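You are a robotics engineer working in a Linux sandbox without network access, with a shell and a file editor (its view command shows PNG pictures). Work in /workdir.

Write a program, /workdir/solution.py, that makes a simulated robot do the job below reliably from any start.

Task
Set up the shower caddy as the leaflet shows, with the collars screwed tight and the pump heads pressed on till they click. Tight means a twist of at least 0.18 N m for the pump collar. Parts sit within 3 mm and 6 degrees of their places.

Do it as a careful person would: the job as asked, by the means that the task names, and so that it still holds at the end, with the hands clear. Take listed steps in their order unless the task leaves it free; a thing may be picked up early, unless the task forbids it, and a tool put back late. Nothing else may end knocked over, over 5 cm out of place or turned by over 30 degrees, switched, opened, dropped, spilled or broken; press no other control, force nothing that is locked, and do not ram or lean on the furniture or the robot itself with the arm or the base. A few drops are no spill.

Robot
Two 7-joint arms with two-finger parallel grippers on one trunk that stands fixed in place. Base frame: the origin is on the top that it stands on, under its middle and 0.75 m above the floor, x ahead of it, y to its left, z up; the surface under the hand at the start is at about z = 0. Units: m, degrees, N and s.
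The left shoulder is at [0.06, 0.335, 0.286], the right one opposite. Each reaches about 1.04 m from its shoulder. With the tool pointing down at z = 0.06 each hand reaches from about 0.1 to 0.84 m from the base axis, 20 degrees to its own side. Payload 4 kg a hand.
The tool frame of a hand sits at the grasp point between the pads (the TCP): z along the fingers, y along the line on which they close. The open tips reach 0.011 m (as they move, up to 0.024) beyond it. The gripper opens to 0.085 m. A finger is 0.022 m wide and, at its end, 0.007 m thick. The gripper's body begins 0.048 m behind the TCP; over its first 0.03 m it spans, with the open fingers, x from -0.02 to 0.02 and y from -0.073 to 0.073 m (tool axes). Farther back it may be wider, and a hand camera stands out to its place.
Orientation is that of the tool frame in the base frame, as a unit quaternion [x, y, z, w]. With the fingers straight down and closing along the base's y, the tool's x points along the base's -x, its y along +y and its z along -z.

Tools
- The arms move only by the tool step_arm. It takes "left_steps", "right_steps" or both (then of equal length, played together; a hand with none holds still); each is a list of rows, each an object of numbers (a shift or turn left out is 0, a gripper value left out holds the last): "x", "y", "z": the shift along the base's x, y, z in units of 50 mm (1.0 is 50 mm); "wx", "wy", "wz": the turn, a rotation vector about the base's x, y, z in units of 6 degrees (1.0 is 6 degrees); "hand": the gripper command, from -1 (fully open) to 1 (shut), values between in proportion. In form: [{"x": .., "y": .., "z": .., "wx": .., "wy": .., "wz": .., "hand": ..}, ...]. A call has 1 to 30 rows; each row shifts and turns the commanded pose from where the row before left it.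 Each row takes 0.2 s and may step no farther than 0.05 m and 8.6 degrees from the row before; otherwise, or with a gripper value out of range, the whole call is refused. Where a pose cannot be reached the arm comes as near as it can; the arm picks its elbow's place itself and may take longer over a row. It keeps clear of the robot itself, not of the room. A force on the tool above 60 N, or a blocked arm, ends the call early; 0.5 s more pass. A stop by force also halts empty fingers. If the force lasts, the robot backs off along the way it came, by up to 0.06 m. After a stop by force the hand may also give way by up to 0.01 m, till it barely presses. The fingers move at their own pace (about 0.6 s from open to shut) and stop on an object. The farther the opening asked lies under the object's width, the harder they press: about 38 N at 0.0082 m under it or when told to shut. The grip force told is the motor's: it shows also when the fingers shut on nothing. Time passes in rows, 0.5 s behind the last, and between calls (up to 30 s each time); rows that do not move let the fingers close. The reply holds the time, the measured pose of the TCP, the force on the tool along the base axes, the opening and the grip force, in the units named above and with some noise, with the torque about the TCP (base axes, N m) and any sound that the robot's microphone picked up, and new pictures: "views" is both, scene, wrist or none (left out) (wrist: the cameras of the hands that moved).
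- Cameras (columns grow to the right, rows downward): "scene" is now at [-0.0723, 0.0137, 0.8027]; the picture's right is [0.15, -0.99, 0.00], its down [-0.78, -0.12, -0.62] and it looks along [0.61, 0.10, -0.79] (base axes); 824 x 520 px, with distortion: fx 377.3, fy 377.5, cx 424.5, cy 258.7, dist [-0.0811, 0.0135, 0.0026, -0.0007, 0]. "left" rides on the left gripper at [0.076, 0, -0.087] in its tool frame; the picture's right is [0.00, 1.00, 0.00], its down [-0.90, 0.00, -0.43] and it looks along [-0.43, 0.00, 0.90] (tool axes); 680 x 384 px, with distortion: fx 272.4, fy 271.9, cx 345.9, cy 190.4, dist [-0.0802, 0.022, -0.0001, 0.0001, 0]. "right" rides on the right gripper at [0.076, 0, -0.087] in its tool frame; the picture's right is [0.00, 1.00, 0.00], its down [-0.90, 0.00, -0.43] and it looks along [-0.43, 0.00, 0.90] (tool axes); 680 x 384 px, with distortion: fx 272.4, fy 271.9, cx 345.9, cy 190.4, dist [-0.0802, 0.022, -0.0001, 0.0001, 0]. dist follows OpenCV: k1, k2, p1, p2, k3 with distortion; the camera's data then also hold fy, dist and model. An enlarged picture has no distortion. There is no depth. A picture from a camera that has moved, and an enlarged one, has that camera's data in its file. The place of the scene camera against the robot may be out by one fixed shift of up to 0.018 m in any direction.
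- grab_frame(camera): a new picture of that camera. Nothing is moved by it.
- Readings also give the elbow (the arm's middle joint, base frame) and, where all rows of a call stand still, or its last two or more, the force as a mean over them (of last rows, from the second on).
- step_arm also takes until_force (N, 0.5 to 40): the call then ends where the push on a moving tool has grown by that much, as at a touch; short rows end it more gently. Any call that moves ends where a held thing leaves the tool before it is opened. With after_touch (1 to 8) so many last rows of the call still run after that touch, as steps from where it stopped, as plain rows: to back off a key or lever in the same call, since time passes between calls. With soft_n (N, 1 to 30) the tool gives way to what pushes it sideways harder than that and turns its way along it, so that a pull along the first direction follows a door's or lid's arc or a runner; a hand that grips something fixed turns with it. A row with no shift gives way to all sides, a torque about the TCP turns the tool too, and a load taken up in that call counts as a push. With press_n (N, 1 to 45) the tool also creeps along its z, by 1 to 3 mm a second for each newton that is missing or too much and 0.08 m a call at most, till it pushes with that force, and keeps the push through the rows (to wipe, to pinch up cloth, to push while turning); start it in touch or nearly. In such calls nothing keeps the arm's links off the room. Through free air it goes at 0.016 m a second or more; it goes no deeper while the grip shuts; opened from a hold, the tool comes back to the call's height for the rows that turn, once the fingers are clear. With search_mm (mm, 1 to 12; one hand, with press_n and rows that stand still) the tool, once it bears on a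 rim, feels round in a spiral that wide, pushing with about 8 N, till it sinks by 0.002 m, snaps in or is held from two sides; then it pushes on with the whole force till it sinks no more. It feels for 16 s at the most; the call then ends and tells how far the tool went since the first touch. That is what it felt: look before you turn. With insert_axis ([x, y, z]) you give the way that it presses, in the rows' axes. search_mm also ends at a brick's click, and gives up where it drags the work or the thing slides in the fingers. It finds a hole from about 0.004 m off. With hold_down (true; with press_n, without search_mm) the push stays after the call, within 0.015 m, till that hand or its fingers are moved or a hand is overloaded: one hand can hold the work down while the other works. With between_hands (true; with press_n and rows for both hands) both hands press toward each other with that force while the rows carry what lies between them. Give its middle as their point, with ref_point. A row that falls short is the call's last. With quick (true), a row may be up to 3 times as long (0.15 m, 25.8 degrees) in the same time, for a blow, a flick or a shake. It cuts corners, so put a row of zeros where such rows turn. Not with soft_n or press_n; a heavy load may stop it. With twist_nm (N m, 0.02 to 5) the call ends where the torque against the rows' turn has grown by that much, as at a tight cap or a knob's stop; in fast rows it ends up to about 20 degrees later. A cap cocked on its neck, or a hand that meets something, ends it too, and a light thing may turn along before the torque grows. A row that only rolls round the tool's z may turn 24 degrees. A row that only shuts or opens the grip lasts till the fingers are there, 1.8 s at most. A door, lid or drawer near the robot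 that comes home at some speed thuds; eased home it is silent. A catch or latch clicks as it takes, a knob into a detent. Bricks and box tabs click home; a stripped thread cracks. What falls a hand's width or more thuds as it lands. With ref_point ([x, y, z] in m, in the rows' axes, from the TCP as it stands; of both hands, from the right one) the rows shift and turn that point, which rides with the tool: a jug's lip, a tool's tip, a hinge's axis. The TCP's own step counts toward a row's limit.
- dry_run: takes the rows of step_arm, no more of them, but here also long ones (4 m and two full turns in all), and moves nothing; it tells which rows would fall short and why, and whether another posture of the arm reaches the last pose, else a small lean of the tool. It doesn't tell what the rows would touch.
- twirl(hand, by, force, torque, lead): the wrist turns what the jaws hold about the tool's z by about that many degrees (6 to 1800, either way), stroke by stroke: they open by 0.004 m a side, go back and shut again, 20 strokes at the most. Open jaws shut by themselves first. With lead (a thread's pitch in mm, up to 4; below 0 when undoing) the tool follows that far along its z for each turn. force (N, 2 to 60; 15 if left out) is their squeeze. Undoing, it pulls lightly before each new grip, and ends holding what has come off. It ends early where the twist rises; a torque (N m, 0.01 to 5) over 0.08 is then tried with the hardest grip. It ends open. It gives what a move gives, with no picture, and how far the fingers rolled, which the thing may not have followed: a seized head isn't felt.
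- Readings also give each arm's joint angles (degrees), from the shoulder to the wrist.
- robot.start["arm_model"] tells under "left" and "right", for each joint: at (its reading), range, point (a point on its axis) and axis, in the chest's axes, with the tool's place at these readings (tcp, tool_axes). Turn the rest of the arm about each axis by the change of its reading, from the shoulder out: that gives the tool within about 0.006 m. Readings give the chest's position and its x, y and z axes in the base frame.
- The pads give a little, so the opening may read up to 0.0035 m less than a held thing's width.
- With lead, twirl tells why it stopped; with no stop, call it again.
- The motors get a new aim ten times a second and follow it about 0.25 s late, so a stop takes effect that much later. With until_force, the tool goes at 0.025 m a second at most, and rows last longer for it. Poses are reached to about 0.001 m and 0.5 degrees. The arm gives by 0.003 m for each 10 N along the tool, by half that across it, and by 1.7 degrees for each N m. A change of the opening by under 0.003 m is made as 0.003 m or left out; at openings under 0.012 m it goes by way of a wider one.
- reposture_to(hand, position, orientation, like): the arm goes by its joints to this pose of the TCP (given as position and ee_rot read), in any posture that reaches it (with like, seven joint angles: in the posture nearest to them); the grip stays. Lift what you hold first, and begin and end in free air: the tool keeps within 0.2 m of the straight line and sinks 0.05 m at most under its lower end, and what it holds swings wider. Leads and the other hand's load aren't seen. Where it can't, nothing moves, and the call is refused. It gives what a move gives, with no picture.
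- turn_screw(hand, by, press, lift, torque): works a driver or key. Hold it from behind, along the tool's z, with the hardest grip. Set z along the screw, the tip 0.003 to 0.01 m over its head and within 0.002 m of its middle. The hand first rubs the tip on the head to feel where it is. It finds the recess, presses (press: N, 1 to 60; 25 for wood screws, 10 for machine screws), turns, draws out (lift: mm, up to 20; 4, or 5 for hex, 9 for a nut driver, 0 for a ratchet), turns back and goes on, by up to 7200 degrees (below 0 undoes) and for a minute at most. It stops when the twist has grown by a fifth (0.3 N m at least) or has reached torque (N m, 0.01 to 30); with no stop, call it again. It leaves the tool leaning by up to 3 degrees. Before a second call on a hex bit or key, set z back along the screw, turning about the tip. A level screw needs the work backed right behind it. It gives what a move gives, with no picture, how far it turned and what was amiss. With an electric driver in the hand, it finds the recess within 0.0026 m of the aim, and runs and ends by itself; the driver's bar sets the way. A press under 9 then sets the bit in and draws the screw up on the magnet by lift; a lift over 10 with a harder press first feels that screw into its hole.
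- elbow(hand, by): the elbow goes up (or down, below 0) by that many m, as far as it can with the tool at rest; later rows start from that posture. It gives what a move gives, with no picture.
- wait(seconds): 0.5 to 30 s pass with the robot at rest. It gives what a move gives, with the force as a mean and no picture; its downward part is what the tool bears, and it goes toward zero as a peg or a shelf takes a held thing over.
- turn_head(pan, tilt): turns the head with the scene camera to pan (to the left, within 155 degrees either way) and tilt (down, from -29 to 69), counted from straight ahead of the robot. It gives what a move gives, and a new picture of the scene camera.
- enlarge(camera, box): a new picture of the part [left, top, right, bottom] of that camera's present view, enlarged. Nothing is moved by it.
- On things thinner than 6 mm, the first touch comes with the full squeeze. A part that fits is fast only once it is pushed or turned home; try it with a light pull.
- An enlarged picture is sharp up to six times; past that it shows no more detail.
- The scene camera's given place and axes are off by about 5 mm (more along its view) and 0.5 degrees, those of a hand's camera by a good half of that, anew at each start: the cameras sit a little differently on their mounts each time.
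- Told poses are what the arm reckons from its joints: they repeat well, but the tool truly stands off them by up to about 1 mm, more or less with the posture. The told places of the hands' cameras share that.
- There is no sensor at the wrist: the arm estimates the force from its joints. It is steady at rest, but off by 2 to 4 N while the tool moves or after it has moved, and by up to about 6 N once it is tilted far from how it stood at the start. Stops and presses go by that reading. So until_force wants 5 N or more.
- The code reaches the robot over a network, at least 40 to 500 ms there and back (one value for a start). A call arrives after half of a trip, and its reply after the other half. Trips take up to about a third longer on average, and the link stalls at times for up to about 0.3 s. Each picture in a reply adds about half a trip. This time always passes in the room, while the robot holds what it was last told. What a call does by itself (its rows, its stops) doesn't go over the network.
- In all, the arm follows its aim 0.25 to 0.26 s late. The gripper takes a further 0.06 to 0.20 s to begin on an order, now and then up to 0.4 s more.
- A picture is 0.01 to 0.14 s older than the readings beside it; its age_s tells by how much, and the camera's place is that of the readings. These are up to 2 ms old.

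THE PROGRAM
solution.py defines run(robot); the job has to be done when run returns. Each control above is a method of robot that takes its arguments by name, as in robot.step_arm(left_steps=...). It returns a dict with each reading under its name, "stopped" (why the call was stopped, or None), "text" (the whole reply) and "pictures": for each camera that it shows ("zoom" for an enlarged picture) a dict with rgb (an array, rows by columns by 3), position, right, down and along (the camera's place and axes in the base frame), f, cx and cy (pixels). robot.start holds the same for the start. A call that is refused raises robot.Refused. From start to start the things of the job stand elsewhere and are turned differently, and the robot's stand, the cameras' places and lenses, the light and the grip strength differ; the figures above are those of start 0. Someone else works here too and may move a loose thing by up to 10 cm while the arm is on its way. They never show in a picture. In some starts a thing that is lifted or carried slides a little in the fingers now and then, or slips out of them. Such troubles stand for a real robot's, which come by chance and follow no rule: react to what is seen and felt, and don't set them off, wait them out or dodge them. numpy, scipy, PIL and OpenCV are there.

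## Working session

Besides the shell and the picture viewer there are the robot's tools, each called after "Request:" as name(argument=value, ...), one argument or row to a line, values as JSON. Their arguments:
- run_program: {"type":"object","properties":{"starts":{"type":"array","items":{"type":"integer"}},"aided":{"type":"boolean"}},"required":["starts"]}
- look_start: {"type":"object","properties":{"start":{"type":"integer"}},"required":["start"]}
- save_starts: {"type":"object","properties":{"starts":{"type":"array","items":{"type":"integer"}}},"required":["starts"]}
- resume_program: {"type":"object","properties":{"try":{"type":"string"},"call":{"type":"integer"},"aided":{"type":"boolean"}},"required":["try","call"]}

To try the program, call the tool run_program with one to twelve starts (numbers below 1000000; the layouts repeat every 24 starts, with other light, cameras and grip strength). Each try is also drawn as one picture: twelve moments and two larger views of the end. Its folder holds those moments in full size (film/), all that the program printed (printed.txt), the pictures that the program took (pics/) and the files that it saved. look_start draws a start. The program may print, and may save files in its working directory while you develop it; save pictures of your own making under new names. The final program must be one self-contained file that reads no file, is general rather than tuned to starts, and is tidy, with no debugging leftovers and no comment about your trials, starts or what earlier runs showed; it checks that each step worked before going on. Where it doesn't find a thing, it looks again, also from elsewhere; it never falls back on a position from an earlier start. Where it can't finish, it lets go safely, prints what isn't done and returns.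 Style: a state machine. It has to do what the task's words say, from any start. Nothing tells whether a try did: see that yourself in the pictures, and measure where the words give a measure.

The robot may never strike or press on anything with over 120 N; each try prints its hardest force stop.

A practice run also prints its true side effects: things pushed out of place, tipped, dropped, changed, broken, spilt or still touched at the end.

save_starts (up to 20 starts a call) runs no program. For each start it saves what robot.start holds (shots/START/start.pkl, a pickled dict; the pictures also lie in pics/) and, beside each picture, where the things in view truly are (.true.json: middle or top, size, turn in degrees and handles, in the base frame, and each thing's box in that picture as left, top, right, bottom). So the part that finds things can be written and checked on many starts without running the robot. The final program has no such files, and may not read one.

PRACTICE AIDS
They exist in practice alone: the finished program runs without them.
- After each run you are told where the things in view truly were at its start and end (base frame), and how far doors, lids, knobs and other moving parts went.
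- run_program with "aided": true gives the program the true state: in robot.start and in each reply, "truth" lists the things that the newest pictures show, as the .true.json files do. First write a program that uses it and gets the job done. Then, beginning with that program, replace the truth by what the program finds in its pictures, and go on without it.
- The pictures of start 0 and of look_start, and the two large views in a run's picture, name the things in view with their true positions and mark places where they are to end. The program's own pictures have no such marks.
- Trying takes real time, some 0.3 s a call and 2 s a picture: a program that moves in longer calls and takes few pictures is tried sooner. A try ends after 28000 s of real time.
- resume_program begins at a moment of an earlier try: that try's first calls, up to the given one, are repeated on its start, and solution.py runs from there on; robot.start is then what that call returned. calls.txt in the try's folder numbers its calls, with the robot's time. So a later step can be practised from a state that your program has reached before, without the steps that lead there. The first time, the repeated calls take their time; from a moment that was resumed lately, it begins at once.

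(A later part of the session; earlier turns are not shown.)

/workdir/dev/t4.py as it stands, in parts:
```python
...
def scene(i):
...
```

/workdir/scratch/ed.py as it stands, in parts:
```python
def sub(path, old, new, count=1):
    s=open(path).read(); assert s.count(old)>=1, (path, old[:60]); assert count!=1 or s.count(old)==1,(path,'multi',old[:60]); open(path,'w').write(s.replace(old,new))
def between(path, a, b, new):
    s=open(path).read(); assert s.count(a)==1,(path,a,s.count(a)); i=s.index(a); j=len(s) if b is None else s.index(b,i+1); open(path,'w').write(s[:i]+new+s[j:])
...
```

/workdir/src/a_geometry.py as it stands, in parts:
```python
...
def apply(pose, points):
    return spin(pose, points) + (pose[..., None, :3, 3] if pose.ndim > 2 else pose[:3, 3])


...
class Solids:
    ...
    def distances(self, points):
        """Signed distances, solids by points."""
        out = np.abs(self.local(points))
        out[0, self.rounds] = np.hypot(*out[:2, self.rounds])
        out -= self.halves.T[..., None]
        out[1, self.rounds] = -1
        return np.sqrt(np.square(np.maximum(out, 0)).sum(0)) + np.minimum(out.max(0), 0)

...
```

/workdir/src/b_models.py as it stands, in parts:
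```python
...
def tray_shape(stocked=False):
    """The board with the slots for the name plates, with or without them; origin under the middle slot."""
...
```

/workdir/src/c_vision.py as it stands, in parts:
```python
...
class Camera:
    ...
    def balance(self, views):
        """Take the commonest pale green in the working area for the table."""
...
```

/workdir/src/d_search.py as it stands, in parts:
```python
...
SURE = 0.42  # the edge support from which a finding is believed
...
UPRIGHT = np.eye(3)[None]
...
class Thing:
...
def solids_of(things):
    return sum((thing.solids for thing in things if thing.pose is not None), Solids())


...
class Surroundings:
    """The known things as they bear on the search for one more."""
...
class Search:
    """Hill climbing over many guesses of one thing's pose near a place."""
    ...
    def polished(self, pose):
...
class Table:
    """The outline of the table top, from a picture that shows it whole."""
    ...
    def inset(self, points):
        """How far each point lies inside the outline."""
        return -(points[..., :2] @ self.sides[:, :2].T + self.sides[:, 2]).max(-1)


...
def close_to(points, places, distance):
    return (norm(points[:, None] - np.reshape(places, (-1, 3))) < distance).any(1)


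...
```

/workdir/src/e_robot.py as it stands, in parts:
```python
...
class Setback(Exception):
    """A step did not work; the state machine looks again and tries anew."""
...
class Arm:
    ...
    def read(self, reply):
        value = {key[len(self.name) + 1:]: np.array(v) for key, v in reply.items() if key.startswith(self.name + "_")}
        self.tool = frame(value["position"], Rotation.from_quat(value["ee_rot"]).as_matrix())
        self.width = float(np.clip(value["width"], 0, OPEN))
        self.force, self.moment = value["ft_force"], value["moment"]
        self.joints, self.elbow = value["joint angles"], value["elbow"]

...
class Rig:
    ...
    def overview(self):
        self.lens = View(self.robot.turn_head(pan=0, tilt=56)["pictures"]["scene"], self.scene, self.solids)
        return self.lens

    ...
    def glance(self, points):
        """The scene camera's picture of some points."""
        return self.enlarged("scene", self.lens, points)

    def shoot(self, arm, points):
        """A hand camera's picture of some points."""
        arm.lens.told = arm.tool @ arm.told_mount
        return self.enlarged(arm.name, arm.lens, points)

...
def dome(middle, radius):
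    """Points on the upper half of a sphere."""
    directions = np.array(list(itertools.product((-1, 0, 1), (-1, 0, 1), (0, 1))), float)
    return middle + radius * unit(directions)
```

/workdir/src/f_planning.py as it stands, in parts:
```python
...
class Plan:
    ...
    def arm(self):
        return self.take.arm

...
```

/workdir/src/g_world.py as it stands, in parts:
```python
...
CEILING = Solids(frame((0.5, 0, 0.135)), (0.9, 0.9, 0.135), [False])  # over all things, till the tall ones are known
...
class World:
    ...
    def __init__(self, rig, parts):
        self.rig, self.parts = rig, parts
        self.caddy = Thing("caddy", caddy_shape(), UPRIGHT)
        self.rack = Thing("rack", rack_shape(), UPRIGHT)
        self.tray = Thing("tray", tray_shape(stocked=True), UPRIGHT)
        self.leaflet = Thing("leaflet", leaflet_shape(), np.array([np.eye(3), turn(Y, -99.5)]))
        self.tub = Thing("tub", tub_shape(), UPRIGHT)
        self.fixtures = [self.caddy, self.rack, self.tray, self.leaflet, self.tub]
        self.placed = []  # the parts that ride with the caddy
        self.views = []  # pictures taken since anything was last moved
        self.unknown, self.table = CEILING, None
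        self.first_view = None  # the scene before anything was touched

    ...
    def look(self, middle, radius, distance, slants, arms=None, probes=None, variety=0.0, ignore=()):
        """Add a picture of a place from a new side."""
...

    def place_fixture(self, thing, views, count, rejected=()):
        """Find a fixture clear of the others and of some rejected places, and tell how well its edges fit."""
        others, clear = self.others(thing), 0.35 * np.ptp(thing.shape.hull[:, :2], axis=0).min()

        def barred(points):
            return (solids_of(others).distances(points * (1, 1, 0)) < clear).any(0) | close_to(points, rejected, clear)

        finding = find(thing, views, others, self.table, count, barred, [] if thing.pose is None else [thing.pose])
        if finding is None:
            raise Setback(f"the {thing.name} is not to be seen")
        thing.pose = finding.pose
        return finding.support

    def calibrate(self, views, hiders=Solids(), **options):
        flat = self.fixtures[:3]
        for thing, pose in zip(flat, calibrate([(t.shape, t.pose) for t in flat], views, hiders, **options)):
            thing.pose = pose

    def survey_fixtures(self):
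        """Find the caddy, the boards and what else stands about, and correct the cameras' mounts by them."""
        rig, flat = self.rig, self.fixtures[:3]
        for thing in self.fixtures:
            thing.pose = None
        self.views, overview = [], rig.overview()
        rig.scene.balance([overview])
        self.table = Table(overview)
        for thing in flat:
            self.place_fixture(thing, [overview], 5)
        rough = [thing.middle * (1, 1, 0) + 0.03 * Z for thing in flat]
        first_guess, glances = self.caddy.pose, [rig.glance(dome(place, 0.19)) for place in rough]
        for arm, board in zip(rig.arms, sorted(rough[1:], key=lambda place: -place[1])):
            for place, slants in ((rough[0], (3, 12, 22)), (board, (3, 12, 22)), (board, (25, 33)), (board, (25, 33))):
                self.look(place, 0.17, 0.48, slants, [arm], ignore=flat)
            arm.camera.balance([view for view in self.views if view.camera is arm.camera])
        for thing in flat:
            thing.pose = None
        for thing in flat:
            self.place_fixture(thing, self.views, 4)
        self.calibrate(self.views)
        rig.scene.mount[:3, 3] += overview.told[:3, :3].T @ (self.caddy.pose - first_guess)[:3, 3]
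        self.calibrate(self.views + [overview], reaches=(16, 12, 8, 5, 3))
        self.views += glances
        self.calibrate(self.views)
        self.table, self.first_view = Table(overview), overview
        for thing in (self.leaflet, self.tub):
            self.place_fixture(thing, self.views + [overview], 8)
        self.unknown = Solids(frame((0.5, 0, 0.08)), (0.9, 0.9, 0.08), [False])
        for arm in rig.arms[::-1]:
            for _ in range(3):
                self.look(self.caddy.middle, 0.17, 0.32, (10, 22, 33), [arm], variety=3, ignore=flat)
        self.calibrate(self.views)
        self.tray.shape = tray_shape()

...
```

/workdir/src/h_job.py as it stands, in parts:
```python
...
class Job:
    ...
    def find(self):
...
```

```bash
cd /workdir/scratch && export OMP_NUM_THREADS=1 OPENBLAS_NUM_THREADS=1 && python3 - <<'E'
exec(open('ed.py').read())
between(G,'    def place_fixture(','    def calibrate(','''    def find_fixture(self, thing, views, count, rejected=()):
        """The best finding of a fixture on the table, clear of the others and of some rejected places, or None."""
        others, clear = self.others(thing), 0.35 * np.ptp(thing.shape.hull[:, :2], axis=0).min()

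        def barred(points):
            taken = (solids_of(others).distances(points * (1, 1, 0)) < clear).any(0)
            return taken | close_to(points, rejected, clear) | (self.table.inset(points) < 0.02)

        return find(thing, views, others, self.table, count, barred)

    def place_flat_fixtures(self, views, count):
        for thing in self.fixtures:
            thing.pose = None
        for thing in self.fixtures[:3]:
            finding = self.find_fixture(thing, views, count)
            if finding is None:
                raise Setback(f"the {thing.name} is not to be seen")
            thing.pose = finding.pose

    def place_obstacle(self, thing, overview, enough):
        """Try the likely places of a thing in turn, with a hand's look at each, till its edges fit well enough."""
        findings, rejected = [], []
        for attempt in range(8):
            finding = self.find_fixture(thing, self.views + [overview], 8, rejected)
            if finding is None:
                break
            findings.append(finding)
            if finding.support > enough:
                break
            middle = apply(finding.pose, thing.shape.middle)
            if attempt % 2:
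                rejected.append(middle)
            else:
                self.look(middle, thing.shape.radius + 0.08, 0.48, (3, 15, 28, 40))
        if not findings:
            raise Setback(f"the {thing.name} is not to be seen")
        thing.pose = max(findings, key=lambda finding: finding.support).pose

''')
between(G,'''        for thing in self.fixtures:
            thing.pose = None
        self.views, overview''','''        rough = [thing.middle''','''        self.views, self.unknown, overview = [], CEILING, rig.overview()
        self.tray.shape = tray_shape(stocked=True)
        rig.scene.balance([overview])
        self.table = Table(overview)
        self.place_flat_fixtures([overview], 5)
''')
sub(G,'''[rig.glance(dome(place, 0.19)) for place in rough]
''','''[rig.glance(dome(place, 0.19)) for place in rough]
        glances += [rig.shoot(arm, dome(arm.kinematics.shoulder * (2, 1.5, 0), 0.3)) for arm in rig.arms]
''')
sub(G,'''        for thing in flat:
            thing.pose = None
        for thing in flat:
            self.place_fixture(thing, self.views, 4)
''','''        self.place_flat_fixtures(self.views, 4)
''')
sub(G,'''        for thing in (self.leaflet, self.tub):
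            self.place_fixture(thing, self.views + [overview], 8)
''','''        self.place_obstacle(self.leaflet, overview, 0.55)
        self.place_obstacle(self.tub, overview, SURE)
        for thing in flat:
            search = Search(thing, self.views, Surroundings(thing.shape, self.others(thing)), thing.middle, 0.01)
            if search.polished(thing.pose).support < 0.5:
                raise Setback(f"the {thing.name} is not where it seemed to be")
''')
sub(G,'''Thing("tray", tray_shape(stocked=True), UPRIGHT)''','''Thing("tray", tray_shape(), UPRIGHT)''')
E
cd .. && sed -n 60,135p src/h_job.py; sed -n 1,175p src/f_planning.py
```

```text
def leaflet_steps():
    kinds = make_kinds()
    bottles = [Step(kinds[colour + " bottle"], at(x, ROW_Y, POCKET_FLOOR), 0.031, 0.010)
               for colour, x in zip(ORDER, BOTTLE_X)]
    tubes = [Step(kinds["tube"], bottle.seat @ at(z=111.4), 0.108, 0.008, bottle) for bottle in bottles]
    collars = [Step(kinds["collar"], bottle.seat @ at(z=97.5), 0.048, 0.004, bottle, THREAD, State.TIGHTEN)
               for bottle in bottles]
    heads = [Step(kinds["head"], bottle.seat @ at(z=136.5, yaw=-90), 0.0145, 0.0035, bottle, CLICK, State.PRESS)
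             for bottle in bottles]
    plates = [Step(kinds[colour + " plate"], at(x, SLOT_Y, 18), 0.016, 0.004, drop=0.005)
              for colour, x in zip(ORDER, BOTTLE_X)]
    dish = Step(kinds["dish"], at(DISH_X, 0, 22), 0.017, 0.004)
    grid = Step(kinds["grid"], dish.seat @ at(z=15), 0.016, 0.004, dish)
    soap = Step(kinds["soap"], grid.seat @ at(z=15), 0.012, 0.012, grid, free=True)
    brush = Step(kinds["brush"], at(BRUSH_X, ROW_Y, POCKET_FLOOR), 0.031, 0.010)
    return bottles + tubes + collars + heads + plates + [dish, grid, soap, brush]


class Job:
    """The state machine. Each state is the method of its name, which returns the next state or raises a Setback."""

    def __init__(self, robot):
        self.rig, self.steps = Rig(robot), leaflet_steps()
        self.world = World(self.rig, [Thing(step.kind.name, step.kind.shape) for step in self.steps])
        self.kinds, self.step = {step.kind.name: step.kind for step in self.steps}, self.steps[0]
        self.part = self.move = self.slide = None
        self.given = None  # the station at which a hand holds the part out
        self.target = None  # the pose at which the part is let go
        self.fumbles = 0  # setbacks since a part was last taken
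        self.surveyed = self.inspected = self.disturbed = self.given_up = False

    @property
    def holder(self):
        return next((arm for arm in self.rig.arms if arm.load), None)

    @property
    def loose_parts(self):
        held = [arm.load for arm in self.rig.arms]
        return [part for part in self.world.parts if part not in self.world.placed and part not in held]

    @property
    def seat(self):
        return self.world.caddy.pose @ self.step.seat

    @property
    def resting_pose(self):
        return self.world.caddy.pose @ self.step.rest

    def covered(self, step):
        """Whether a later step's part already sits on this one's."""
        return any(other.part and norm((other.seat - step.seat)[:2, 3]) < MM
                   for other in self.steps[self.steps.index(step) + 1:])

    def after(self, setback):
        """The state that follows a setback."""
        print(f"{self.step.kind.name}: {setback}")
        self.step.tries += 1
        self.fumbles += 1
        if self.step.tries > TRIES + 3:
            return State.DONE
        self.given_up, self.inspected = self.step.tries > TRIES, False
        self.disturbed |= isinstance(setback, Mishap) or self.step.tries % 3 == 0
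        return State.RECOVER if self.surveyed else State.FINISH if self.given_up else State.SURVEY

    def survey(self):
        for arm in self.rig.arms:
            arm.straight(raised(arm.tool, 0.40 - arm.tool[2, 3]))
        for arm in self.rig.arms:
            arm.reposture(arm.home)
        self.world.survey_fixtures()
        self.world.survey_parts()
        self.surveyed = True
        return State.CHOOSE

    def choose(self):
        open_steps = [step for step in self.steps if not step.done]


# ------------------------------------------------------------------ planning

LEANS = (0, 7, 13, 17, 21, 25, 33, 42, 51, 60, 70, 80, 90, 100, 110, 120, 130, 140, 152, 166, 180)
TIGHTEST = 0.6  # the least share of the room that each part of the hand should have
SHUT = 0.003  # the opening at which the fingertips serve as one


def yawed(count):
    return frame(rotation=turn(Z, np.arange(count) * 360 / count))


def backed(tools, by):
    return shifted(tools, -np.asarray(by)[..., None] * tools[..., :3, 2])


def raised(tools, by):
    return shifted(tools, np.asarray(by)[..., None] * Z)


@dataclass
class Grip:
    """One way to hold a part."""
    tool: np.ndarray  # in the part's frame
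    width: float
    cost: float
    depth: float = 0.0  # how far the fingers reach past the part's nearest point

    def measured(self, shape):
        cloud, tip = apply(inverse(self.tool), shape.cloud), tip_reach(self.width)
        return replace(self, depth=tip - cloud[np.abs(cloud[:, 0]) < 0.016, 2].min(initial=tip))


def grips(point, width, yaws, reach, spots, cost=0.0, axes=np.eye(3)):
    """Grips about a point (mm), leaning up to reach degrees; spots: (across, from the tip, cost) on the pad."""
    leans = sorted({wrapped(sign * lean) for lean in LEANS for sign in (-1, 1) if lean <= reach})
    return [Grip(frame(np.array(point) * MM, axes @ turn(Z, yaw) @ DOWN @ turn(Y, lean))
                 @ at(across, 0, inset - tip_reach(width * MM) / MM), width * MM, cost + extra + min(abs(lean), 90) / 60)
            for yaw, lean, (across, inset, extra) in itertools.product(yaws, leans, spots)]


@dataclass
class Kind:
    """How one kind of part is handled."""
    name: str
    shape: Shape
    symmetries: np.ndarray
    grips: list  # those with which it may be put in its place
    pickups: list  # further ones, to take it as it lies and hand it over
    lift: float = 0.035  # straight up, to get it out of any holder
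    wobble: float = 0.7  # degrees by which it may rock between the pads
    play: float = 4 * MM  # how far to the side it may seem to be in its seat; wide where the seat confines it

    def __post_init__(self):
        self.grips, self.pickups = self.fitting(self.grips), self.fitting(self.pickups)

    def fitting(self, candidates):
        """The grips in which only the pads touch the part."""
        body, kept = self.shape.hollow or self.shape.solids, []
        for grip in candidates:
            points, needs = hand_points(round(grip.width + MM, 3))
            near = points[:, 2] > -0.11
            if (body.distances(apply(grip.tool, points[near])).min(0) > 0.6 * needs[near] - 0.7 * MM).all():
                kept.append(grip.measured(self.shape))
        return kept

    def takes(self, space, pose):
        """The stations at which an arm could take such a part at a pose."""
        return Stations(space, self.grips + self.pickups, pose @ self.symmetries, self.lift, 0.018)

    def sits(self, pose, seat):
        """Whether a part at this pose is in that seat, with room left for the error of the measurement."""
        axes = [2] if len(self.symmetries) > 4 else [0, 2]
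        angles = angle_between((seat @ self.symmetries)[:, :3, axes].swapaxes(1, 2), pose[:3, axes].T)
        shift = apply(pose, self.shape.middle) - apply(seat, self.shape.middle)
        return norm(shift[:2]) < self.play and abs(shift[2]) < 2.6 * MM and angles.max(1).min() < 4.5


def corners(inset, cost, across=5.5):
    return [(-across, inset, cost), (across, inset, cost)]


def make_kinds():
    """The kinds of parts by name; bottles and plates have one for each colour."""
    low = [(0, 7, 0), (0, 4.5, 0.4), (0, 2.5, 0.9)] + corners(4, 0.7)
    thin = [(0, 4, 0), (0, 2.5, 0.6)] + corners(3, 0.5) + corners(1, 1.2)
    deep = [(0, 14, 0), (0, 4, 0.8), (0, -8, 2)]
    on_end = turn(X, 90)  # makes the fingers close along the part's z

    def either_way_up(shape):
        return np.concatenate([yawed(2), yawed(2) @ shape.upset])

    def along(make, places):
        return [grip for place in places for grip in make(place)]

    kinds = [
        Kind("tube", tube_shape(), yawed(24),
             grips((0, 0, 12), 14, [0], 140, [(0, 8, 0), (0, 5, 0.3)] + corners(5, 0.6)),
             grips((0, 0, -19), 16.3, [0], 140, [(0, 5, 0)] + corners(3, 0.4))
             + along(lambda z: grips((0, 0, z), 5, [0], 140, [(0, 2, 0)] + corners(2, 0.4), 1), (-56, -80)), lift=0.115),
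        Kind("collar", collar_shape(), yawed(24),
             grips((0, 0, 9.5), 33.6, [0], 180, low + corners(1, 1.5)),
             grips((0, 0, 9.2), 18.5, [0, 180], 0, [(0, 10, 0), (0, 0, 0.3), (0, -6, 0.6)], 1.5, on_end), lift=0.045),
        Kind("head", head_shape(), yawed(1),
             grips((0, 0, 17), 23.5, [0, 180], 100, [(0, 12, 0), (0, 7, 0.4), (0, 4, 1)])
             + grips((0, 0, 17), 23.5, [-25, 25, 155, 205], 42, [(0, 12, 0)] + corners(6, 1.5, 6.5), 0.5),
             grips((0, 0, 5), 19, [0, 180], 180, [(0, 4, 0)] + corners(3, 0.3))
             + grips((0, 0, 9.7), 19.4, [0, 180], 180, [(0, 6, 0), (0, 1, 0.4)] + corners(-2.5, 1), 0.5, on_end)
             + along(lambda roll: grips((19, 0, 15.8), 6, [0, 180], 51, corners(3, 0) + corners(1.5, 0.4), 1,
                                        turn(X, roll)), range(0, 360, 15)), wobble=6),
        Kind("dish", dish_shape(), yawed(2),
             along(lambda y: grips((0, y, 17), 58, [90], 60, low, abs(y) / 25), (-25, -12, 0, 12, 25))
             + grips((0, 40.5, 16), 4, [0, 180], 51, low, 2.5),
             along(lambda y: grips((0, y, 6), 58, [90], 180, low[:2], 0.5), (-28, 0, 28))
             + grips((27, 0, 16), 4, [90, -90], 51, low[:2], 2)),
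        Kind("grid", grid_shape(), yawed(2),
             along(lambda y: grips((0, y, 12.5), 57.7, [90], 60, thin, abs(y) / 25), (-25, -12, 0, 12, 25)),
             along(lambda y: grips((0, y, 10.5), 57.7, [90], 180, thin, 0.5), (-30, 0, 30))),
        Kind("soap", soap_shape(), either_way_up(soap_shape()),
             grips((0, 0, 11), 44, [90], 100, low) + grips((0, 0, 11), 70, [0], 100, low, 0.8),
             along(lambda y: grips((0, y, 11), 44, [90], 180, low[:1]), (-22, 22))
             + along(lambda y: grips((0, y, 11), 22, [0], 180, low[:1], 0.5, on_end), (-20, 0, 20)), play=2.6 * MM),
        Kind("brush", brush_shape(), either_way_up(brush_shape()),
             grips((0, 0, 74), 32, [0], 140, [(0, 10, 0), (0, 5, 0.4), (0, 0, 1)])
             + grips((0, 0, 45), 32, [0], 140, [(0, 4, 1)]),
             grips((0, 0, 62), 21, [90], 180, [(0, 4, 0)], 2), wobble=4),
    ]
    for colour in ORDER:
        kinds.append(Kind(
            colour + " bottle", bottle_shape(colour), yawed(4),
            along(lambda z: grips((0, 0, z), 50, [0], 140, deep, abs(z - 76) / 45), (84, 76, 62, 45, 20))
            + grips((0, 0, 105), 25.2, [0, 22, 45, 68], 100, [(0, 7, 0)] + corners(6, 0), 2), []))
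        kinds.append(Kind(
            colour + " plate", plate_shape(colour), yawed(2),
            along(lambda z: grips((0, 0, z), 50, [90], 140, [(0, 7, 0), (0, 3.5, 0.6), (0, 1, 2)] + corners(6, 0.4)
                                  + corners(4, 1, 7.5), abs(z - 25) / 7), (18, 25, 31)),
            grips((0, 0, 30), 3.7, [0], 60, [(0, 3, 0)], 0.5) + grips((0, 0, 8), 50, [90], 180, [(0, 4, 0), (0, 1, 1)])
            + along(lambda z: grips((0, 0, z), 50, [90], 152, corners(1.5, 2, 8)), (8, 26))
            + grips((0, 0, 17), 34, [0, 180], 25, [(0, 1, 1)] + corners(0, 1.2), 0, on_end)))
    return {kind.name: kind for kind in kinds}


class Space:
    """Clearance checks of one arm against fixed solids and the table."""

    def __init__(self, arm, solids):
        self.arm, self.kinematics, self.solids = arm, arm.kinematics, solids

    def __add__(self, solids):
        return Space(self.arm, self.solids + solids)

    def gaps(self, tools, points):
        """Distances from anything of points that ride with the tool, poses by points."""
        flat = apply(tools, points).reshape(-1, 3)
        gaps = flat[:, 2].copy()
        extents = np.einsum("nij,nj->ni", np.abs(self.solids.poses[:, :3, :3]), self.solids.halves) + 0.03
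        lows, highs = self.solids.poses[:, :3, 3] - extents, self.solids.poses[:, :3, 3] + extents
        near = ((lows < flat.max(0)) & (highs > flat.min(0))).all(1)
        for group in (near & (highs[:, 2] < 0.09), near & (highs[:, 2] >= 0.09)):
            if group.any():
                close = ((flat > lows[group].min(0)) & (flat < highs[group].max(0))).all(1)
                gaps[close] = np.minimum(gaps[close], self.solids.only(group).distances(flat[close]).min(0))
        return gaps.reshape(len(tools), -1)

    def arm_gaps(self, tools, elbows=None):
        points = self.kinematics.link_points(tools, self.kinematics.elbows(tools) if elbows is None else elbows)
        flat = points.reshape(-1, 3)
        gaps = np.minimum(self.solids.distances(flat).min(0, initial=1), flat[:, 2])
        return gaps.reshape(len(tools), -1).min(1) - 0.055

    def room(self, tools, opening):
        """The least room over the poses, as a share of what is needed; the first is tried alone, to fail fast."""
        points, needs = hand_points(round(opening, 3))
        room = (self.gaps(tools[:1], points) / needs).min()
```

```bash
cd /workdir && sed -n 116,289p src/b_models.py
```

```text
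# --------------------------------------------------------- model of the robot

OPEN = 0.085
PAD_LENGTH, PAD_WIDTH = 38.0, 22.0


def tip_reach(opening):
    """How far the fingertips stand beyond the TCP."""
    return (23.6 - 57.15 + np.sqrt(57.15 ** 2 - (opening / MM / 2 - 6.2) ** 2)) * MM


@functools.lru_cache(maxsize=None)
def hand_shape(opening):
    """Gripper, camera and wrist in the tool frame; the first two solids are the pads."""
    half, tip = opening / MM / 2, tip_reach(opening) / MM
    shape = Shape()

    def block(x, y, z):
        low, high = np.sort([x, y, z]).T
        shape.box(high - low, (low + high) / 2, drawn=False)

    def link(start, end, width):
        way = np.r_[0, np.subtract(end, start)]
        shape.box((width, 14, norm(way) + 12), np.r_[0, start] + way / 2,
                  axes=np.c_[X, np.cross(unit(way), X), unit(way)], drawn=False)

    for s in (-1, 1):
        block((-11, 11), (s * half, s * (half + 6.7)), (tip - PAD_LENGTH, tip))
    for s in (-1, 1):
        block((-8, 8), (s * (half + 6.7), s * (half + 13)), (tip - 46, tip - 6.5))
        block((-14, 14), (s * (half + 1), s * (half + 26)), (tip - 55, tip - 42))
    for s in (-1, 1):
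        link((s * (half + 25.5), tip - 51), (s * (54 + 0.22 * half), -68 - 0.013 * half ** 2), 28)
        link((s * (half + 7), tip - 46), (s * 12.7, -86), 39)
    block((-20, 20), (-25, 25), (-78, -48))
    block((-30, 30), (-45, 45), (-100, -76))
    block((-52, -36), (-20, 20), (-118, -85))
    shape.cylinder(77, -150, -86, drawn=False)
    block((62, 97), (-22, 22), (-116, -84))
    block((36, 66), (-10, 10), (-126, -100))
    block((30, 82), (-46, 46), (-185, -132))
    return shape.cylinder(86, -260, -150, drawn=False)


def surface_points(solids, steps):
    """Points all over the solids' surfaces, with the index of the solid that each lies on."""
    points, owners = [], []
    for i, (pose, half, is_round, step) in enumerate(zip(solids.poses, solids.halves, solids.rounds, steps)):
        ticks = [np.linspace(-1, 1, int(np.ceil(2 * h / step)) + 1) for h in half]
        grid = np.stack(np.meshgrid(*ticks), -1).reshape(-1, 3)
        grid = grid[np.abs(grid).max(1) > 0.999]
        if is_round:
            grid[:, :2] = unit(grid[:, :2]) * np.abs(grid[:, :2]).max(1, keepdims=True)
        points.append(apply(pose, grid * half))
        owners.append(np.full(len(grid), i))
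    return np.vstack(points), np.concatenate(owners)


@functools.lru_cache(maxsize=None)
def hand_points(opening, coarse=False):
    """Points on the hand in the tool frame, and the room that each needs."""
    solids = hand_shape(opening).solids
    steps, needs = np.repeat([[3.7, 1], [5, 2.5], [7, 4.5], [9, 7.5], [15, 14]], [2, 4, 4, 6, 2], 0).T * MM
    points, owners = surface_points(solids, np.maximum(2 * steps, 0.014) if coarse else steps)
    corner = np.maximum(np.abs(points[:, [0, 2]] - (0, tip_reach(opening) - 0.019)) - (0.006, 0.014), 0)
    keep = (owners > 1) | (norm(corner) < 5.3 * MM) | coarse
    keep &= solids.grown(-MM).distances(points).min(0) > 0
    return points[keep], needs[owners[keep]]


def hand_probes(opening):
    """A few points of the hand, for a first rough check."""
    half, tip = opening / 2 + 0.004, tip_reach(opening)
    corners = [(0.011, half, tip), (0.011, half, tip - 0.02), (0.014, half + 0.022, tip - 0.05), (0.02, 0.02, -0.048),
               (0.014, 0.06, -0.075), (0.03, 0.045, -0.08)]
    mirrored = np.array(corners)[:, None] * np.array(list(itertools.product((-1, 1), (-1, 1), [1])))
    return np.vstack([mirrored.reshape(-1, 3), (0.097, 0, -0.084), (0.062, 0, -0.084), (-0.052, 0, -0.085)])


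class Kinematics:
    """The joints of one arm, from the robot's own model of it."""

    def __init__(self, name, start, tool):
        model = start["arm_model"][name]
        self.side, self.tool = 1 if name == "left" else -1, tool
        self.points, self.axes = np.array(model["point"]) + start["chest position"], unit(np.array(model["axis"]))
        self.readings, self.ranges = np.array(model["at"]), np.array(model["range"]).T
        self.shoulder, elbow, wrist = self.points[[1, 3, 5]]
        self.upper, self.fore, self.hand = norm(elbow - self.shoulder), norm(wrist - elbow), norm(tool[:3, 3] - wrist)

    def wrist(self, tools):
        return tools[..., :3, 3] - self.hand * tools[..., :3, 2]

    def solve(self, tools):
        """Joint angles with the elbow at its highest, and the least margin to a limit (below 0: out of reach)."""
        way = self.wrist(tools) - self.shoulder
        span, level = norm(way), norm(way[..., :2])
        a, b = self.upper, self.fore
        swing = heading(way) + self.side * np.degrees(0.0065 / np.maximum(level, 0.05))
        bend = np.degrees(np.arccos(np.clip((span ** 2 - a * a - b * b) / (2 * a * b), -1, 1)))
        lift = np.degrees(np.arctan2(level, way[..., 2])
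                          - np.arccos(np.clip((a * a + span ** 2 - b * b) / (2 * a * span), -1, 1)))
        rest = np.swapaxes(turn(Z, swing) @ turn(Y, lift + bend), -1, -2) @ tools[..., :3, :3] @ turn(Z, 180)
        twist, fold = heading(rest[..., :, 2]), angle_between(rest[..., :, 2], Z)
        roll = twist + heading(rest[..., 2, :] * (-1, 1, 1))
        through = np.abs(twist) > 90  # the wrist is bent the other way
        twist = wrapped(twist + 180 * through) * np.minimum(fold / 45, 1)
        roll = wrapped(roll - twist)
        joints = [-self.side * swing, lift, 0 * lift, bend, self.side * twist, fold * (1 - 2 * through), self.side * roll]
        return np.stack(joints, -1), np.min([bend - 10, 142 - bend, 114 - fold, 168 - np.abs(roll)], 0)

    def elbows(self, tools):
        joints, _ = self.solve(tools)
        return self.shoulder + self.upper * (turn(Z, -self.side * joints[..., 0]) @ turn(Y, joints[..., 1]))[..., 2]

    def link_points(self, tools, elbows):
        """Points along the middle of the upper arm, the forearm and the wrist."""
        wrists = self.wrist(tools)
        return np.concatenate([np.linspace(self.shoulder, elbows, 8)[3:], np.linspace(elbows, wrists, 7),
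                               [wrists + 0.04 * tools[:, :3, 2]]]).swapaxes(0, 1)

    def track(self, joints, tools):
        """Follow close poses with the least joint motion, as the arm does: the last joints and all elbows, or None."""
        elbows = []
        for tool in [*tools, tools[-1], tools[-1]]:
            turns = turn(self.axes, joints - self.readings)
            hinges = frame(self.points - np.einsum("nij,nj->ni", turns, self.points), turns)
            chain = np.array(list(itertools.accumulate(hinges, np.matmul)))
            points, axes = apply(chain, self.points[:, None])[:, 0], spin(chain, self.axes[:, None])[:, 0]
            pose = chain[-1] @ self.tool
            error, free = difference(tool, pose), np.ones(7, bool)
            jacobian = np.c_[np.cross(axes, pose[:3, 3] - points), axes].T
            for _ in range(2):
                part = jacobian * free
                step = np.degrees(part.T @ np.linalg.solve(part @ part.T + 1e-5 * np.eye(6), error))
                free &= (joints + step > self.ranges[0] + 2) & (joints + step < self.ranges[1] - 2)
            if np.abs(step).max() > 25 or norm(error[:3]) > 0.03 or norm(error[3:]) > 0.2:
                return None
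            joints = joints + step * free
            elbows.append(points[3])
        elbows = np.array(elbows[1:-1])
        sunk = (self.elbows(tools) - elbows)[:, 2]
        return (joints, elbows) if norm(error) < 0.004 and sunk.max() < max(sunk[0], 0) + 0.08 else None


def sweep(start, end, extra_turns, fractions):
    """Poses along a straight move: the tool's z swings over directly, the roll may go the long way round."""
    swing = np.cross(start[:3, 2], end[:3, 2])
    swing = unit(swing) * np.radians(angle_between(start[:3, 2], end[:3, 2]))
    swung = rotation_of(swing) @ start[:3, :3]
    roll = heading(swung.T @ end[:3, 0]) + 360 * extra_turns
    rotations = rotation_of(fractions[:, None] * swing) @ start[:3, :3] @ turn(Z, roll * fractions)
    size = norm(end[:3, 3] - start[:3, 3]), np.hypot(roll, np.degrees(norm(swing)))
    return frame(start[:3, 3] + fractions[:, None] * (end[:3, 3] - start[:3, 3]), rotations), size


def paced(start, end, extra_turns=0, stride=0.048):
    """The poses of the rows of one straight move that starts and ends gently."""
    _, (length, angle) = sweep(start, end, extra_turns, np.ones(1))
    need = max(length / stride, angle / 8.3)
    for count in itertools.count(1):
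        speeds = np.minimum(1, 0.36 * np.minimum(np.arange(count) + 1, np.arange(count, 0, -1)))
        if speeds.sum() >= need:
            return sweep(start, end, extra_turns, np.cumsum(speeds) / speeds.sum())[0]


def as_rows(start, poses):
    rows = []
    for pose in poses:
        twist = difference(pose, start)
        values = np.r_[twist[:3] / 0.05, np.degrees(twist[3:]) / 6]
        rows.append(dict(zip(("x", "y", "z", "wx", "wy", "wz"), values.tolist())))
        start = pose
    return rows
```

```bash
cd /workdir && sed -n 175,501p src/f_planning.py
```

```text
        room = (self.gaps(tools[:1], points) / needs).min()
        if room > TIGHTEST:
            room = min(room, (self.gaps(tools, points) / needs).min(), self.arm_gaps(tools[[0, -1]]).min() / 0.015)
        return room


def posture_cost(kinematics, tools):
    """Zero for easy poses, rising toward the joints' limits; inf beyond them."""
    joints, margin = kinematics.solve(tools)
    cost = np.exp(-np.maximum(margin, 0) / 8) + np.abs(joints[..., 6]) / 400 + 0.4 * np.exp(-(joints[..., 5] / 15) ** 2)
    return np.where(margin > 0, cost + np.maximum(angle_between(tools[..., :3, 2], -Z) - 20, 0) / 50, np.inf)


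def crowding(room):
    return 2.5 * np.exp(1.8 * (TIGHTEST - room)) if room > TIGHTEST else np.inf


@dataclass(order=True)
class Station:
    """Where an arm takes or leaves a part."""
    cost: float
    arm: Arm = field(compare=False)
    grip: Grip = field(compare=False)
    tool: np.ndarray = field(compare=False)
    opening: float = field(compare=False)  # to come or go with
    back: float = field(compare=False)  # the straight way along the fingers without the part
    rise: float = field(compare=False)  # the straight way up or down with it

    @property
    def clear(self):
        return backed(self.tool, self.back)

    @property
    def above(self):
        return raised(self.tool, self.rise)


@dataclass(order=True)
class Plan:
    """One arm's move of a part; after a hand-over, then is the other arm's. With no leave it is only picked up."""
    cost: float
    part: Thing = field(compare=False)
    grasp: np.ndarray = field(compare=False)  # the tool in the part's frame
    take: Station = field(compare=False)
    leave: Station = field(compare=False, default=None)
    then: "Plan" = field(compare=False, default=None)

    @property
    def arm(self):
        return self.take.arm

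    @property
    def goal(self):
        return self.leave.tool @ inverse(self.grasp)


class Stations:
    """All the tool poses for some grips on a part at some poses, checked for room when they are asked for."""

    def __init__(self, space, choices, poses, rise, margin):
        self.space, self.choices, self.rise = space, choices, rise
        self.tools = poses @ np.array([grip.tool for grip in choices])[:, None]
        self.backs = np.array([grip.depth + margin for grip in choices])
        self.bounds = sum(posture_cost(space.kinematics, tools) for tools in
                          (self.tools, backed(self.tools, self.backs[:, None]), raised(self.tools, rise))) / 3
        self.bounds += np.array([[grip.cost / 2] for grip in choices])
        self.best = functools.lru_cache(maxsize=None)(self.cheapest)

    def checked(self, index, variant):
        """The station for one grip and pose with the best opening, or None if there is no room."""
        space, grip, tool, back = self.space, self.choices[index], self.tools[index, variant], self.backs[index]
        shut = space.room(raised(tool, np.linspace(0, self.rise, 4)), grip.width)
        best, least = None, np.inf
        for extra, cost in ((0.016, 0), (0.009, 0.4), (0.005, 1.3)) if shut > TIGHTEST else ():
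            opening = round(min(grip.width + extra, OPEN), 3)
            room = min(shut, space.room(backed(tool, back * np.linspace(0, 1, 5) ** 1.5), opening))
            if cost + crowding(room) < least:
                best, least = opening, cost + crowding(room)
            if room > 0.9 * min(shut, 2):
                break
        if best is None:
            return None
        eye = (backed(tool, back / 2) @ space.arm.mount)[:3, 3]
        hidden = space.solids.hide(eye, dome(apply(tool, tip_reach(grip.width) * Z) + 0.005 * Z, 0.018)).mean()
        return Station(self.bounds[index, variant] + least + 1.5 * hidden, space.arm, grip, tool, best, back, self.rise)

    def cheapest(self, index):
        best = None
        for variant in np.argsort(self.bounds[index]):
            if self.bounds[index, variant] >= (best.cost - 0.25 if best else np.inf):
                break
            best = min(filter(None, (best, self.checked(index, variant))), default=None)
        return best

    def each_grip(self):
        return sorted(filter(None, map(self.best, range(len(self.choices)))))

    def each_pose(self):
        return sorted(filter(None, (self.checked(*where) for where in np.argwhere(np.isfinite(self.bounds)))))


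def transfers(part, takes, leaves, whim=0.0, extra=0.0):
    """Plans for one arm to move a part between two sets of stations, cheapest first; whim varies the order."""
    count = len(leaves.choices)
    extras = extra + whim * RANDOM.exponential(size=count)
    bounds = extras + takes.bounds[:count].min(1) + leaves.bounds.min(1)
    ready = []
    for index in np.argsort(bounds)[:np.isfinite(bounds).sum()]:
        while ready and ready[0].cost < bounds[index] + 0.4:
            yield heapq.heappop(ready)
        take = takes.best(index)
        leave = take and leaves.best(index)
        if leave:
            cost = extras[index] + take.cost + leave.cost
            heapq.heappush(ready, Plan(cost, part, inverse(part.pose) @ take.tool, take, leave))
    yield from sorted(ready)


def in_air(arm, grip, tool):
    """A station with nothing under the part, as for a hand-over."""
    return Station(0, arm, grip, tool, round(min(grip.width + 0.012, OPEN), 3), grip.depth + 0.025, 0)


def mutual_room(first, second):
    """The room that each of two hands on one part has, coming or going past the other, less 2 mm for errors."""
    rooms = []
    for one, other in ((first, second), (second, first)):
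        solids = hand_shape(round(other.grip.width, 3)).solids.moved(other.tool)
        for opening, by in ((one.grip.width, 0), (one.opening, 0), (one.opening, 0.015), (one.opening, one.back)):
            points, needs = hand_points(round(opening, 3))
            rooms.append(((solids.distances(apply(backed(one.tool, by), points)).min(0) - 2 * MM) / needs).min())
            if rooms[-1] < TIGHTEST:
                return 0
    return min(rooms)


def hand_overs(part, kind, takes, leaves, spaces, whim=0.0):
    """Plans in which one arm takes the part and the other puts it in its place."""
    symmetries = kind.symmetries[::max(len(kind.symmetries) // 8, 1)]
    grasps = np.reshape([symmetries @ leave.grip.tool for leave in leaves], (-1, 4, 4))
    leaves = [leave for leave in leaves for _ in symmetries]
    probes = np.array([apply(grasp, hand_probes(leave.grip.width)) for grasp, leave in zip(grasps, leaves)])
    pairs = []
    for take in takes if leaves else ():
        grasp = inverse(part.pose) @ take.tool
        solids = hand_shape(round(take.grip.width, 3)).solids.moved(grasp)
        gaps = solids.distances(probes.reshape(-1, 3)).min(0).reshape(len(probes), -1).min(1)
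        pairs += [(take.cost + leaves[i].cost + 3 * np.exp(-gaps[i] / 0.008) + whim * RANDOM.exponential(),
                   take, in_air(take.arm, take.grip, grasp), in_air(leaves[i].arm, leaves[i].grip, grasps[i]), leaves[i])
                  for i in np.argsort(-gaps)[:min((gaps > 0.005).sum(), 12)] if leaves[i].arm is not take.arm]
    for cost, take, give, receive, leave in sorted(pairs, key=lambda pair: pair[0])[:600]:
        if mutual_room(give, receive) > TIGHTEST:
            place = meeting_place(give, receive, spaces)
            if place is not None:
                then = Plan(cost, part, receive.tool, replace(receive, tool=place @ receive.tool), leave)
                yield Plan(cost, part, give.tool, take, replace(give, tool=place @ give.tool), then)


def meeting_place(give, receive, spaces):
    """A pose of the part in the air at which both arms hold it with ease, or None."""
    places = frame(RANDOM.uniform((0.3, -0.2, 0.18), (0.65, 0.2, 0.34), (2000, 3)),
                   Rotation.random(2000, RANDOM).as_matrix())
    cost = 2 * places[:, 2, 3] + sum(posture_cost(hand.arm.kinematics, places @ tool) / 2
                                     for hand in (give, receive) for tool in (hand.tool, hand.clear))
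    for place in places[np.argsort(cost)[:min(np.isfinite(cost).sum(), 25)]]:
        if all(spaces[one.arm].room(place @ np.array([one.tool, one.clear]), one.opening) > 2
               and Space(one.arm, other.arm.solids_at(place @ other.tool)).arm_gaps((place @ one.tool)[None]) > 0.04
               for one, other in ((give, receive), (receive, give))):
            return place
    return None


def resting_places(part, table, around):
    """Poses in which a part could be put down on free table: upright if it stands so, else the lowest first."""
    shape = part.shape
    grid = np.array(list(itertools.product(spaced(0.2, 0.8, 0.04), spaced(-0.6, 0.6, 0.04), [0.01])))
    room = np.minimum(around.distances(grid).min(0), table.inset(grid) - 0.05) - shape.radius
    cost = norm(grid - part.middle) + norm(grid - (0.42, 0, 0)) - 5 * np.minimum(room, 0.07)
    places = grid[np.argsort(cost + 9 * (room < 0.02))[:12:3]]
    rests = frame(rotation=ON_ANY_FACE) @ frame(-shape.middle)
    heights = -apply(rests, shape.hull)[..., 2].min(1)
    foot = shape.hull[shape.hull[:, 2] < shape.hull[:, 2].min() + MM]
    stands = np.ptp(foot[:, :2], axis=0).min() > 0.6 * heights[0]
    for i, place in itertools.product(np.argsort(heights - stands * (np.arange(len(rests)) == 0)), places):
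        yield frame(np.r_[place[:2], heights[i]]) @ yawed(12) @ rests[i]


def dense(start, end, extra_turns=0):
    """Close poses along a straight move."""
    length, angle = sweep(start, end, extra_turns, np.ones(1))[1]
    return sweep(start, end, extra_turns, np.linspace(0, 1, int(length / 0.014 + angle / 6) + 2))[0]


@dataclass
class Route:
    poses: np.ndarray  # one for each row
    joints: np.ndarray  # at its end


def plan_route(space, start, joints, goal, opening, load=np.zeros((0, 3)), tries=40):
    """A clear way between two poses, as low and direct as can be found; else None."""
    points, needs = hand_points(round(opening, 3), coarse=True)
    points, needs = np.vstack([points, load]), np.r_[needs, np.full(len(load), 2 * MM)]
    ends = np.array([start, goal])
    spare = np.minimum(np.minimum((space.gaps(ends, points) - needs).min(1), space.arm_gaps(ends)), 0.015)

    def leg(first, joints, last):
        change = difference(first, last)
        if norm(change) < 1e-4:
            return Route(np.zeros((0, 4, 4)), joints)
        plumb = norm(np.delete(change, 2)) < 1e-4
        for extra_turns in (0, -np.sign(joints[6]) * space.kinematics.side):
            tools = dense(first, last, extra_turns)
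            away = np.array([norm(apply(tools, points[::40]) - apply(end, points[::40])).mean(1) for end in ends])
            wanted = np.minimum((spare[:, None] - 2 * MM + 0.15 * away).min(0), 0 if plumb and not extra_turns else 0.015)
            if len(tools) > 80 or any(((space.gaps(tools[i:i + 8], points) - needs).min(1) < wanted[i:i + 8]).any()
                                      for i in range(0, len(tools), 8)):
                return None
            tracked = space.kinematics.track(joints, tools)
            if tracked:
                clear = (space.arm_gaps(tools, tracked[1]) > wanted).all()
                return Route(paced(first, last, extra_turns), tracked[0]) if clear else None
        return None

    def up_to(pose, height):
        return raised(pose, max(height - pose[2, 3], 0))

    def wander(pose):
        """A random pose higher up, perhaps farther back, to the side, leaning less or turned."""
        back, aside, upright, turned = RANDOM.random(4) < (0.4, 0.5, 0.5, 0.3)
        shift = aside * RANDOM.normal(size=3) * (0.07, 0.07, 0) - back * RANDOM.uniform(0, 0.1) * pose[:3, 2]
        swing = np.radians(angle_between(pose[:3, 2], -Z)) * unit(np.cross(pose[:3, 2], -Z))
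        pose = nudged(pose, np.r_[shift, upright * RANDOM.uniform(0.2, 1.2) * swing]) @ at(yaw=turned * RANDOM.normal() * 70)
        return up_to(pose, min(pose[2, 3] + RANDOM.uniform(0, 0.22), 0.45))

    def joins(first, last):
        joints, margins = space.kinematics.solve(np.array([first, last]))
        return margins[1] > 0 and leg(first, joints[0], last)

    def detours():
        yield []
        for height in np.arange(min(start[2, 3], goal[2, 3]) + 0.02, 0.46, 0.03):
            yield [up_to(start, height), up_to(goal, height)]
        trees = [[start]], [[goal]]  # the clear chains of poses that lead away from each end
        for side in [0, 1] * tries:
            chain, far = (tree[RANDOM.integers(len(tree))] for tree in (trees[side], trees[1 - side]))
            via = wander(chain[-1])
            if len(chain) < 4 and joins(chain[-1], via):
                trees[side].append(chain + [via])
                if joins(far[-1], via):
                    yield (chain[1:] + [via] + far[:0:-1])[::1 - 2 * side]

    for vias in detours():
        stops, legs = [start, *vias, goal], [Route(np.zeros((0, 4, 4)), joints)]
        for first, last in zip(stops, stops[1:]):
            legs.append(leg(first, legs[-1].joints, last))
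            if legs[-1] is None:
                break
        else:
            return Route(np.concatenate([route.poses for route in legs]), legs[-1].joints)
    return None


def rehearse(plan, spaces, giver=Solids()):
    """Whether the arms get through the whole plan from where they are."""
    arm, take, leave, shape = plan.arm, plan.take, plan.leave, plan.part.shape
    space, joints = spaces[arm], arm.joints
    if not arm.load:
        crowded = space + giver + shape.solids.moved(take.tool @ inverse(plan.grasp))
        way = plan_route(crowded, arm.tool, joints, take.clear, take.opening)
        lifted = way and arm.kinematics.track(
            way.joints, np.concatenate([dense(take.clear, take.tool), dense(take.tool, take.above)]))
        if not lifted or not leave:
            return bool(lifted)
        joints = lifted[0]
    way = plan_route(space, take.above, joints, leave.above, take.grip.width, apply(inverse(plan.grasp), shape.cloud))
    done = way and arm.kinematics.track(
        way.joints, np.concatenate([dense(leave.above, leave.tool), dense(leave.tool, leave.clear)]))
    return bool(done) and (not plan.then or rehearse(plan.then, spaces, arm.solids_at(leave.tool)))


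def drags(part, kind, spaces, table):
    """Ways to slide a part that can't be taken to where it can, under the fingertips: arm, first and last pose."""
    cloud, middle = apply(part.pose, part.shape.cloud), part.middle
    close = cloud[norm((cloud - middle)[:, :2]) < 0.016]
    tip = np.r_[middle[:2], close[:, 2].max()]
    angles = np.array(list(itertools.product(range(0, 360, 20), (-50, -35, -20, 0, 20, 35, 50))), float)
    tools = backed(frame(tip, turn(Z, angles[:, 0]) @ DOWN @ turn(Y, angles[:, 1])), tip_reach(SHUT))
    tools = raised(tools, 0.011 * np.abs(np.sin(np.radians(angles[:, 1]))))
    shifts = np.concatenate([length * yawed(16)[:, :3, 0] for length in (0.025, 0.045, 0.08)])
    order = norm((middle + shifts)[:, :2] - (0.45, 0)) + 0.8 * norm(shifts) + RANDOM.uniform(0, 0.01, len(shifts))
    cloud[:, 2] = np.maximum(cloud[:, 2], cloud[:, 2].min() + 5 * MM)
    tools = tools[[any(space.room(tool[None], SHUT) > 1 for space in spaces.values()) for tool in tools]]
    if not len(tools):
        return
    for shift, (arm, space) in itertools.product(shifts[np.argsort(order)], spaces.items()):
        gaps = space.gaps(frame(np.linspace(0, 1, 6)[:, None] * shift), cloud)
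        if gaps.min() < min(gaps[0].min() - MM, 3 * MM) or table.inset(middle + shift) < part.shape.radius:
            continue
        takes = kind.takes(space, shifted(part.pose, shift))
        if not any(takes.best(index) for index in np.argsort(takes.bounds.min(1))[:60]):
            continue
        cost = sum(posture_cost(space.kinematics, raised(ends, by))
                   for ends in (tools, shifted(tools, shift)) for by in (0, 0.025))
        for tool in tools[np.argsort(cost)[:min(np.isfinite(cost).sum(), 12)]]:
            if (space.room(np.array([tool, shifted(tool, shift / 2), shifted(tool, shift)]), SHUT) > 1
                    and plan_route(space + part.solids, arm.tool, arm.joints, raised(tool, 0.025), SHUT, tries=10)):
                yield arm, tool, shifted(tool, shift)


def viewpoints(arm, space, hiders, middle, probes, distance, slants, taken=(), variety=0.0):
    """Tool poses for a look at some points, best first, with their costs. taken: camera poses of earlier looks."""
    angles = np.array(list(itertools.product(range(0, 360, 20), slants, range(0, 360, 60))), float)
    rotations = turn(Z, angles[:, 0]) @ turn(Y, 180 - angles[:, 1]) @ turn(Z, angles[:, 2])
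    cameras = frame(middle - distance * rotations[..., 2], rotations @ turn(X, -8))
    tools = cameras @ inverse(arm.mount)
    cost = posture_cost(arm.kinematics, tools) + norm(tools[:, :3, 3] - arm.tool[:3, 3])
    cost += np.abs(arm.kinematics.solve(tools)[0][:, 6] - arm.joints[6]) / 200
    cost += 30 * np.maximum(0.2 - np.minimum(tools[:, 0, 3], arm.kinematics.wrist(tools)[:, 0]), 0)
    for pose in taken:
        cost += 4 * np.exp(-(angle_between(middle - cameras[:, :3, 3], middle - pose[:3, 3]) / 25) ** 2)
        cost += variety * np.exp(-(angle_between(cameras[:, :3, 0], pose[:3, 0]) / 70) ** 2)
    cost += np.repeat([8 * hiders.hide(eye, probes).mean() for eye in cameras[::6, :3, 3]], 6)
    points, needs = hand_points(arm.opening, coarse=True)
    for i in np.argsort(cost)[:np.isfinite(cost).sum()]:
        if min((space.gaps(tools[i, None], points) - needs).min(), space.arm_gaps(tools[i, None])[0]) > 0.012:
            yield cost[i], arm, tools[i]
```

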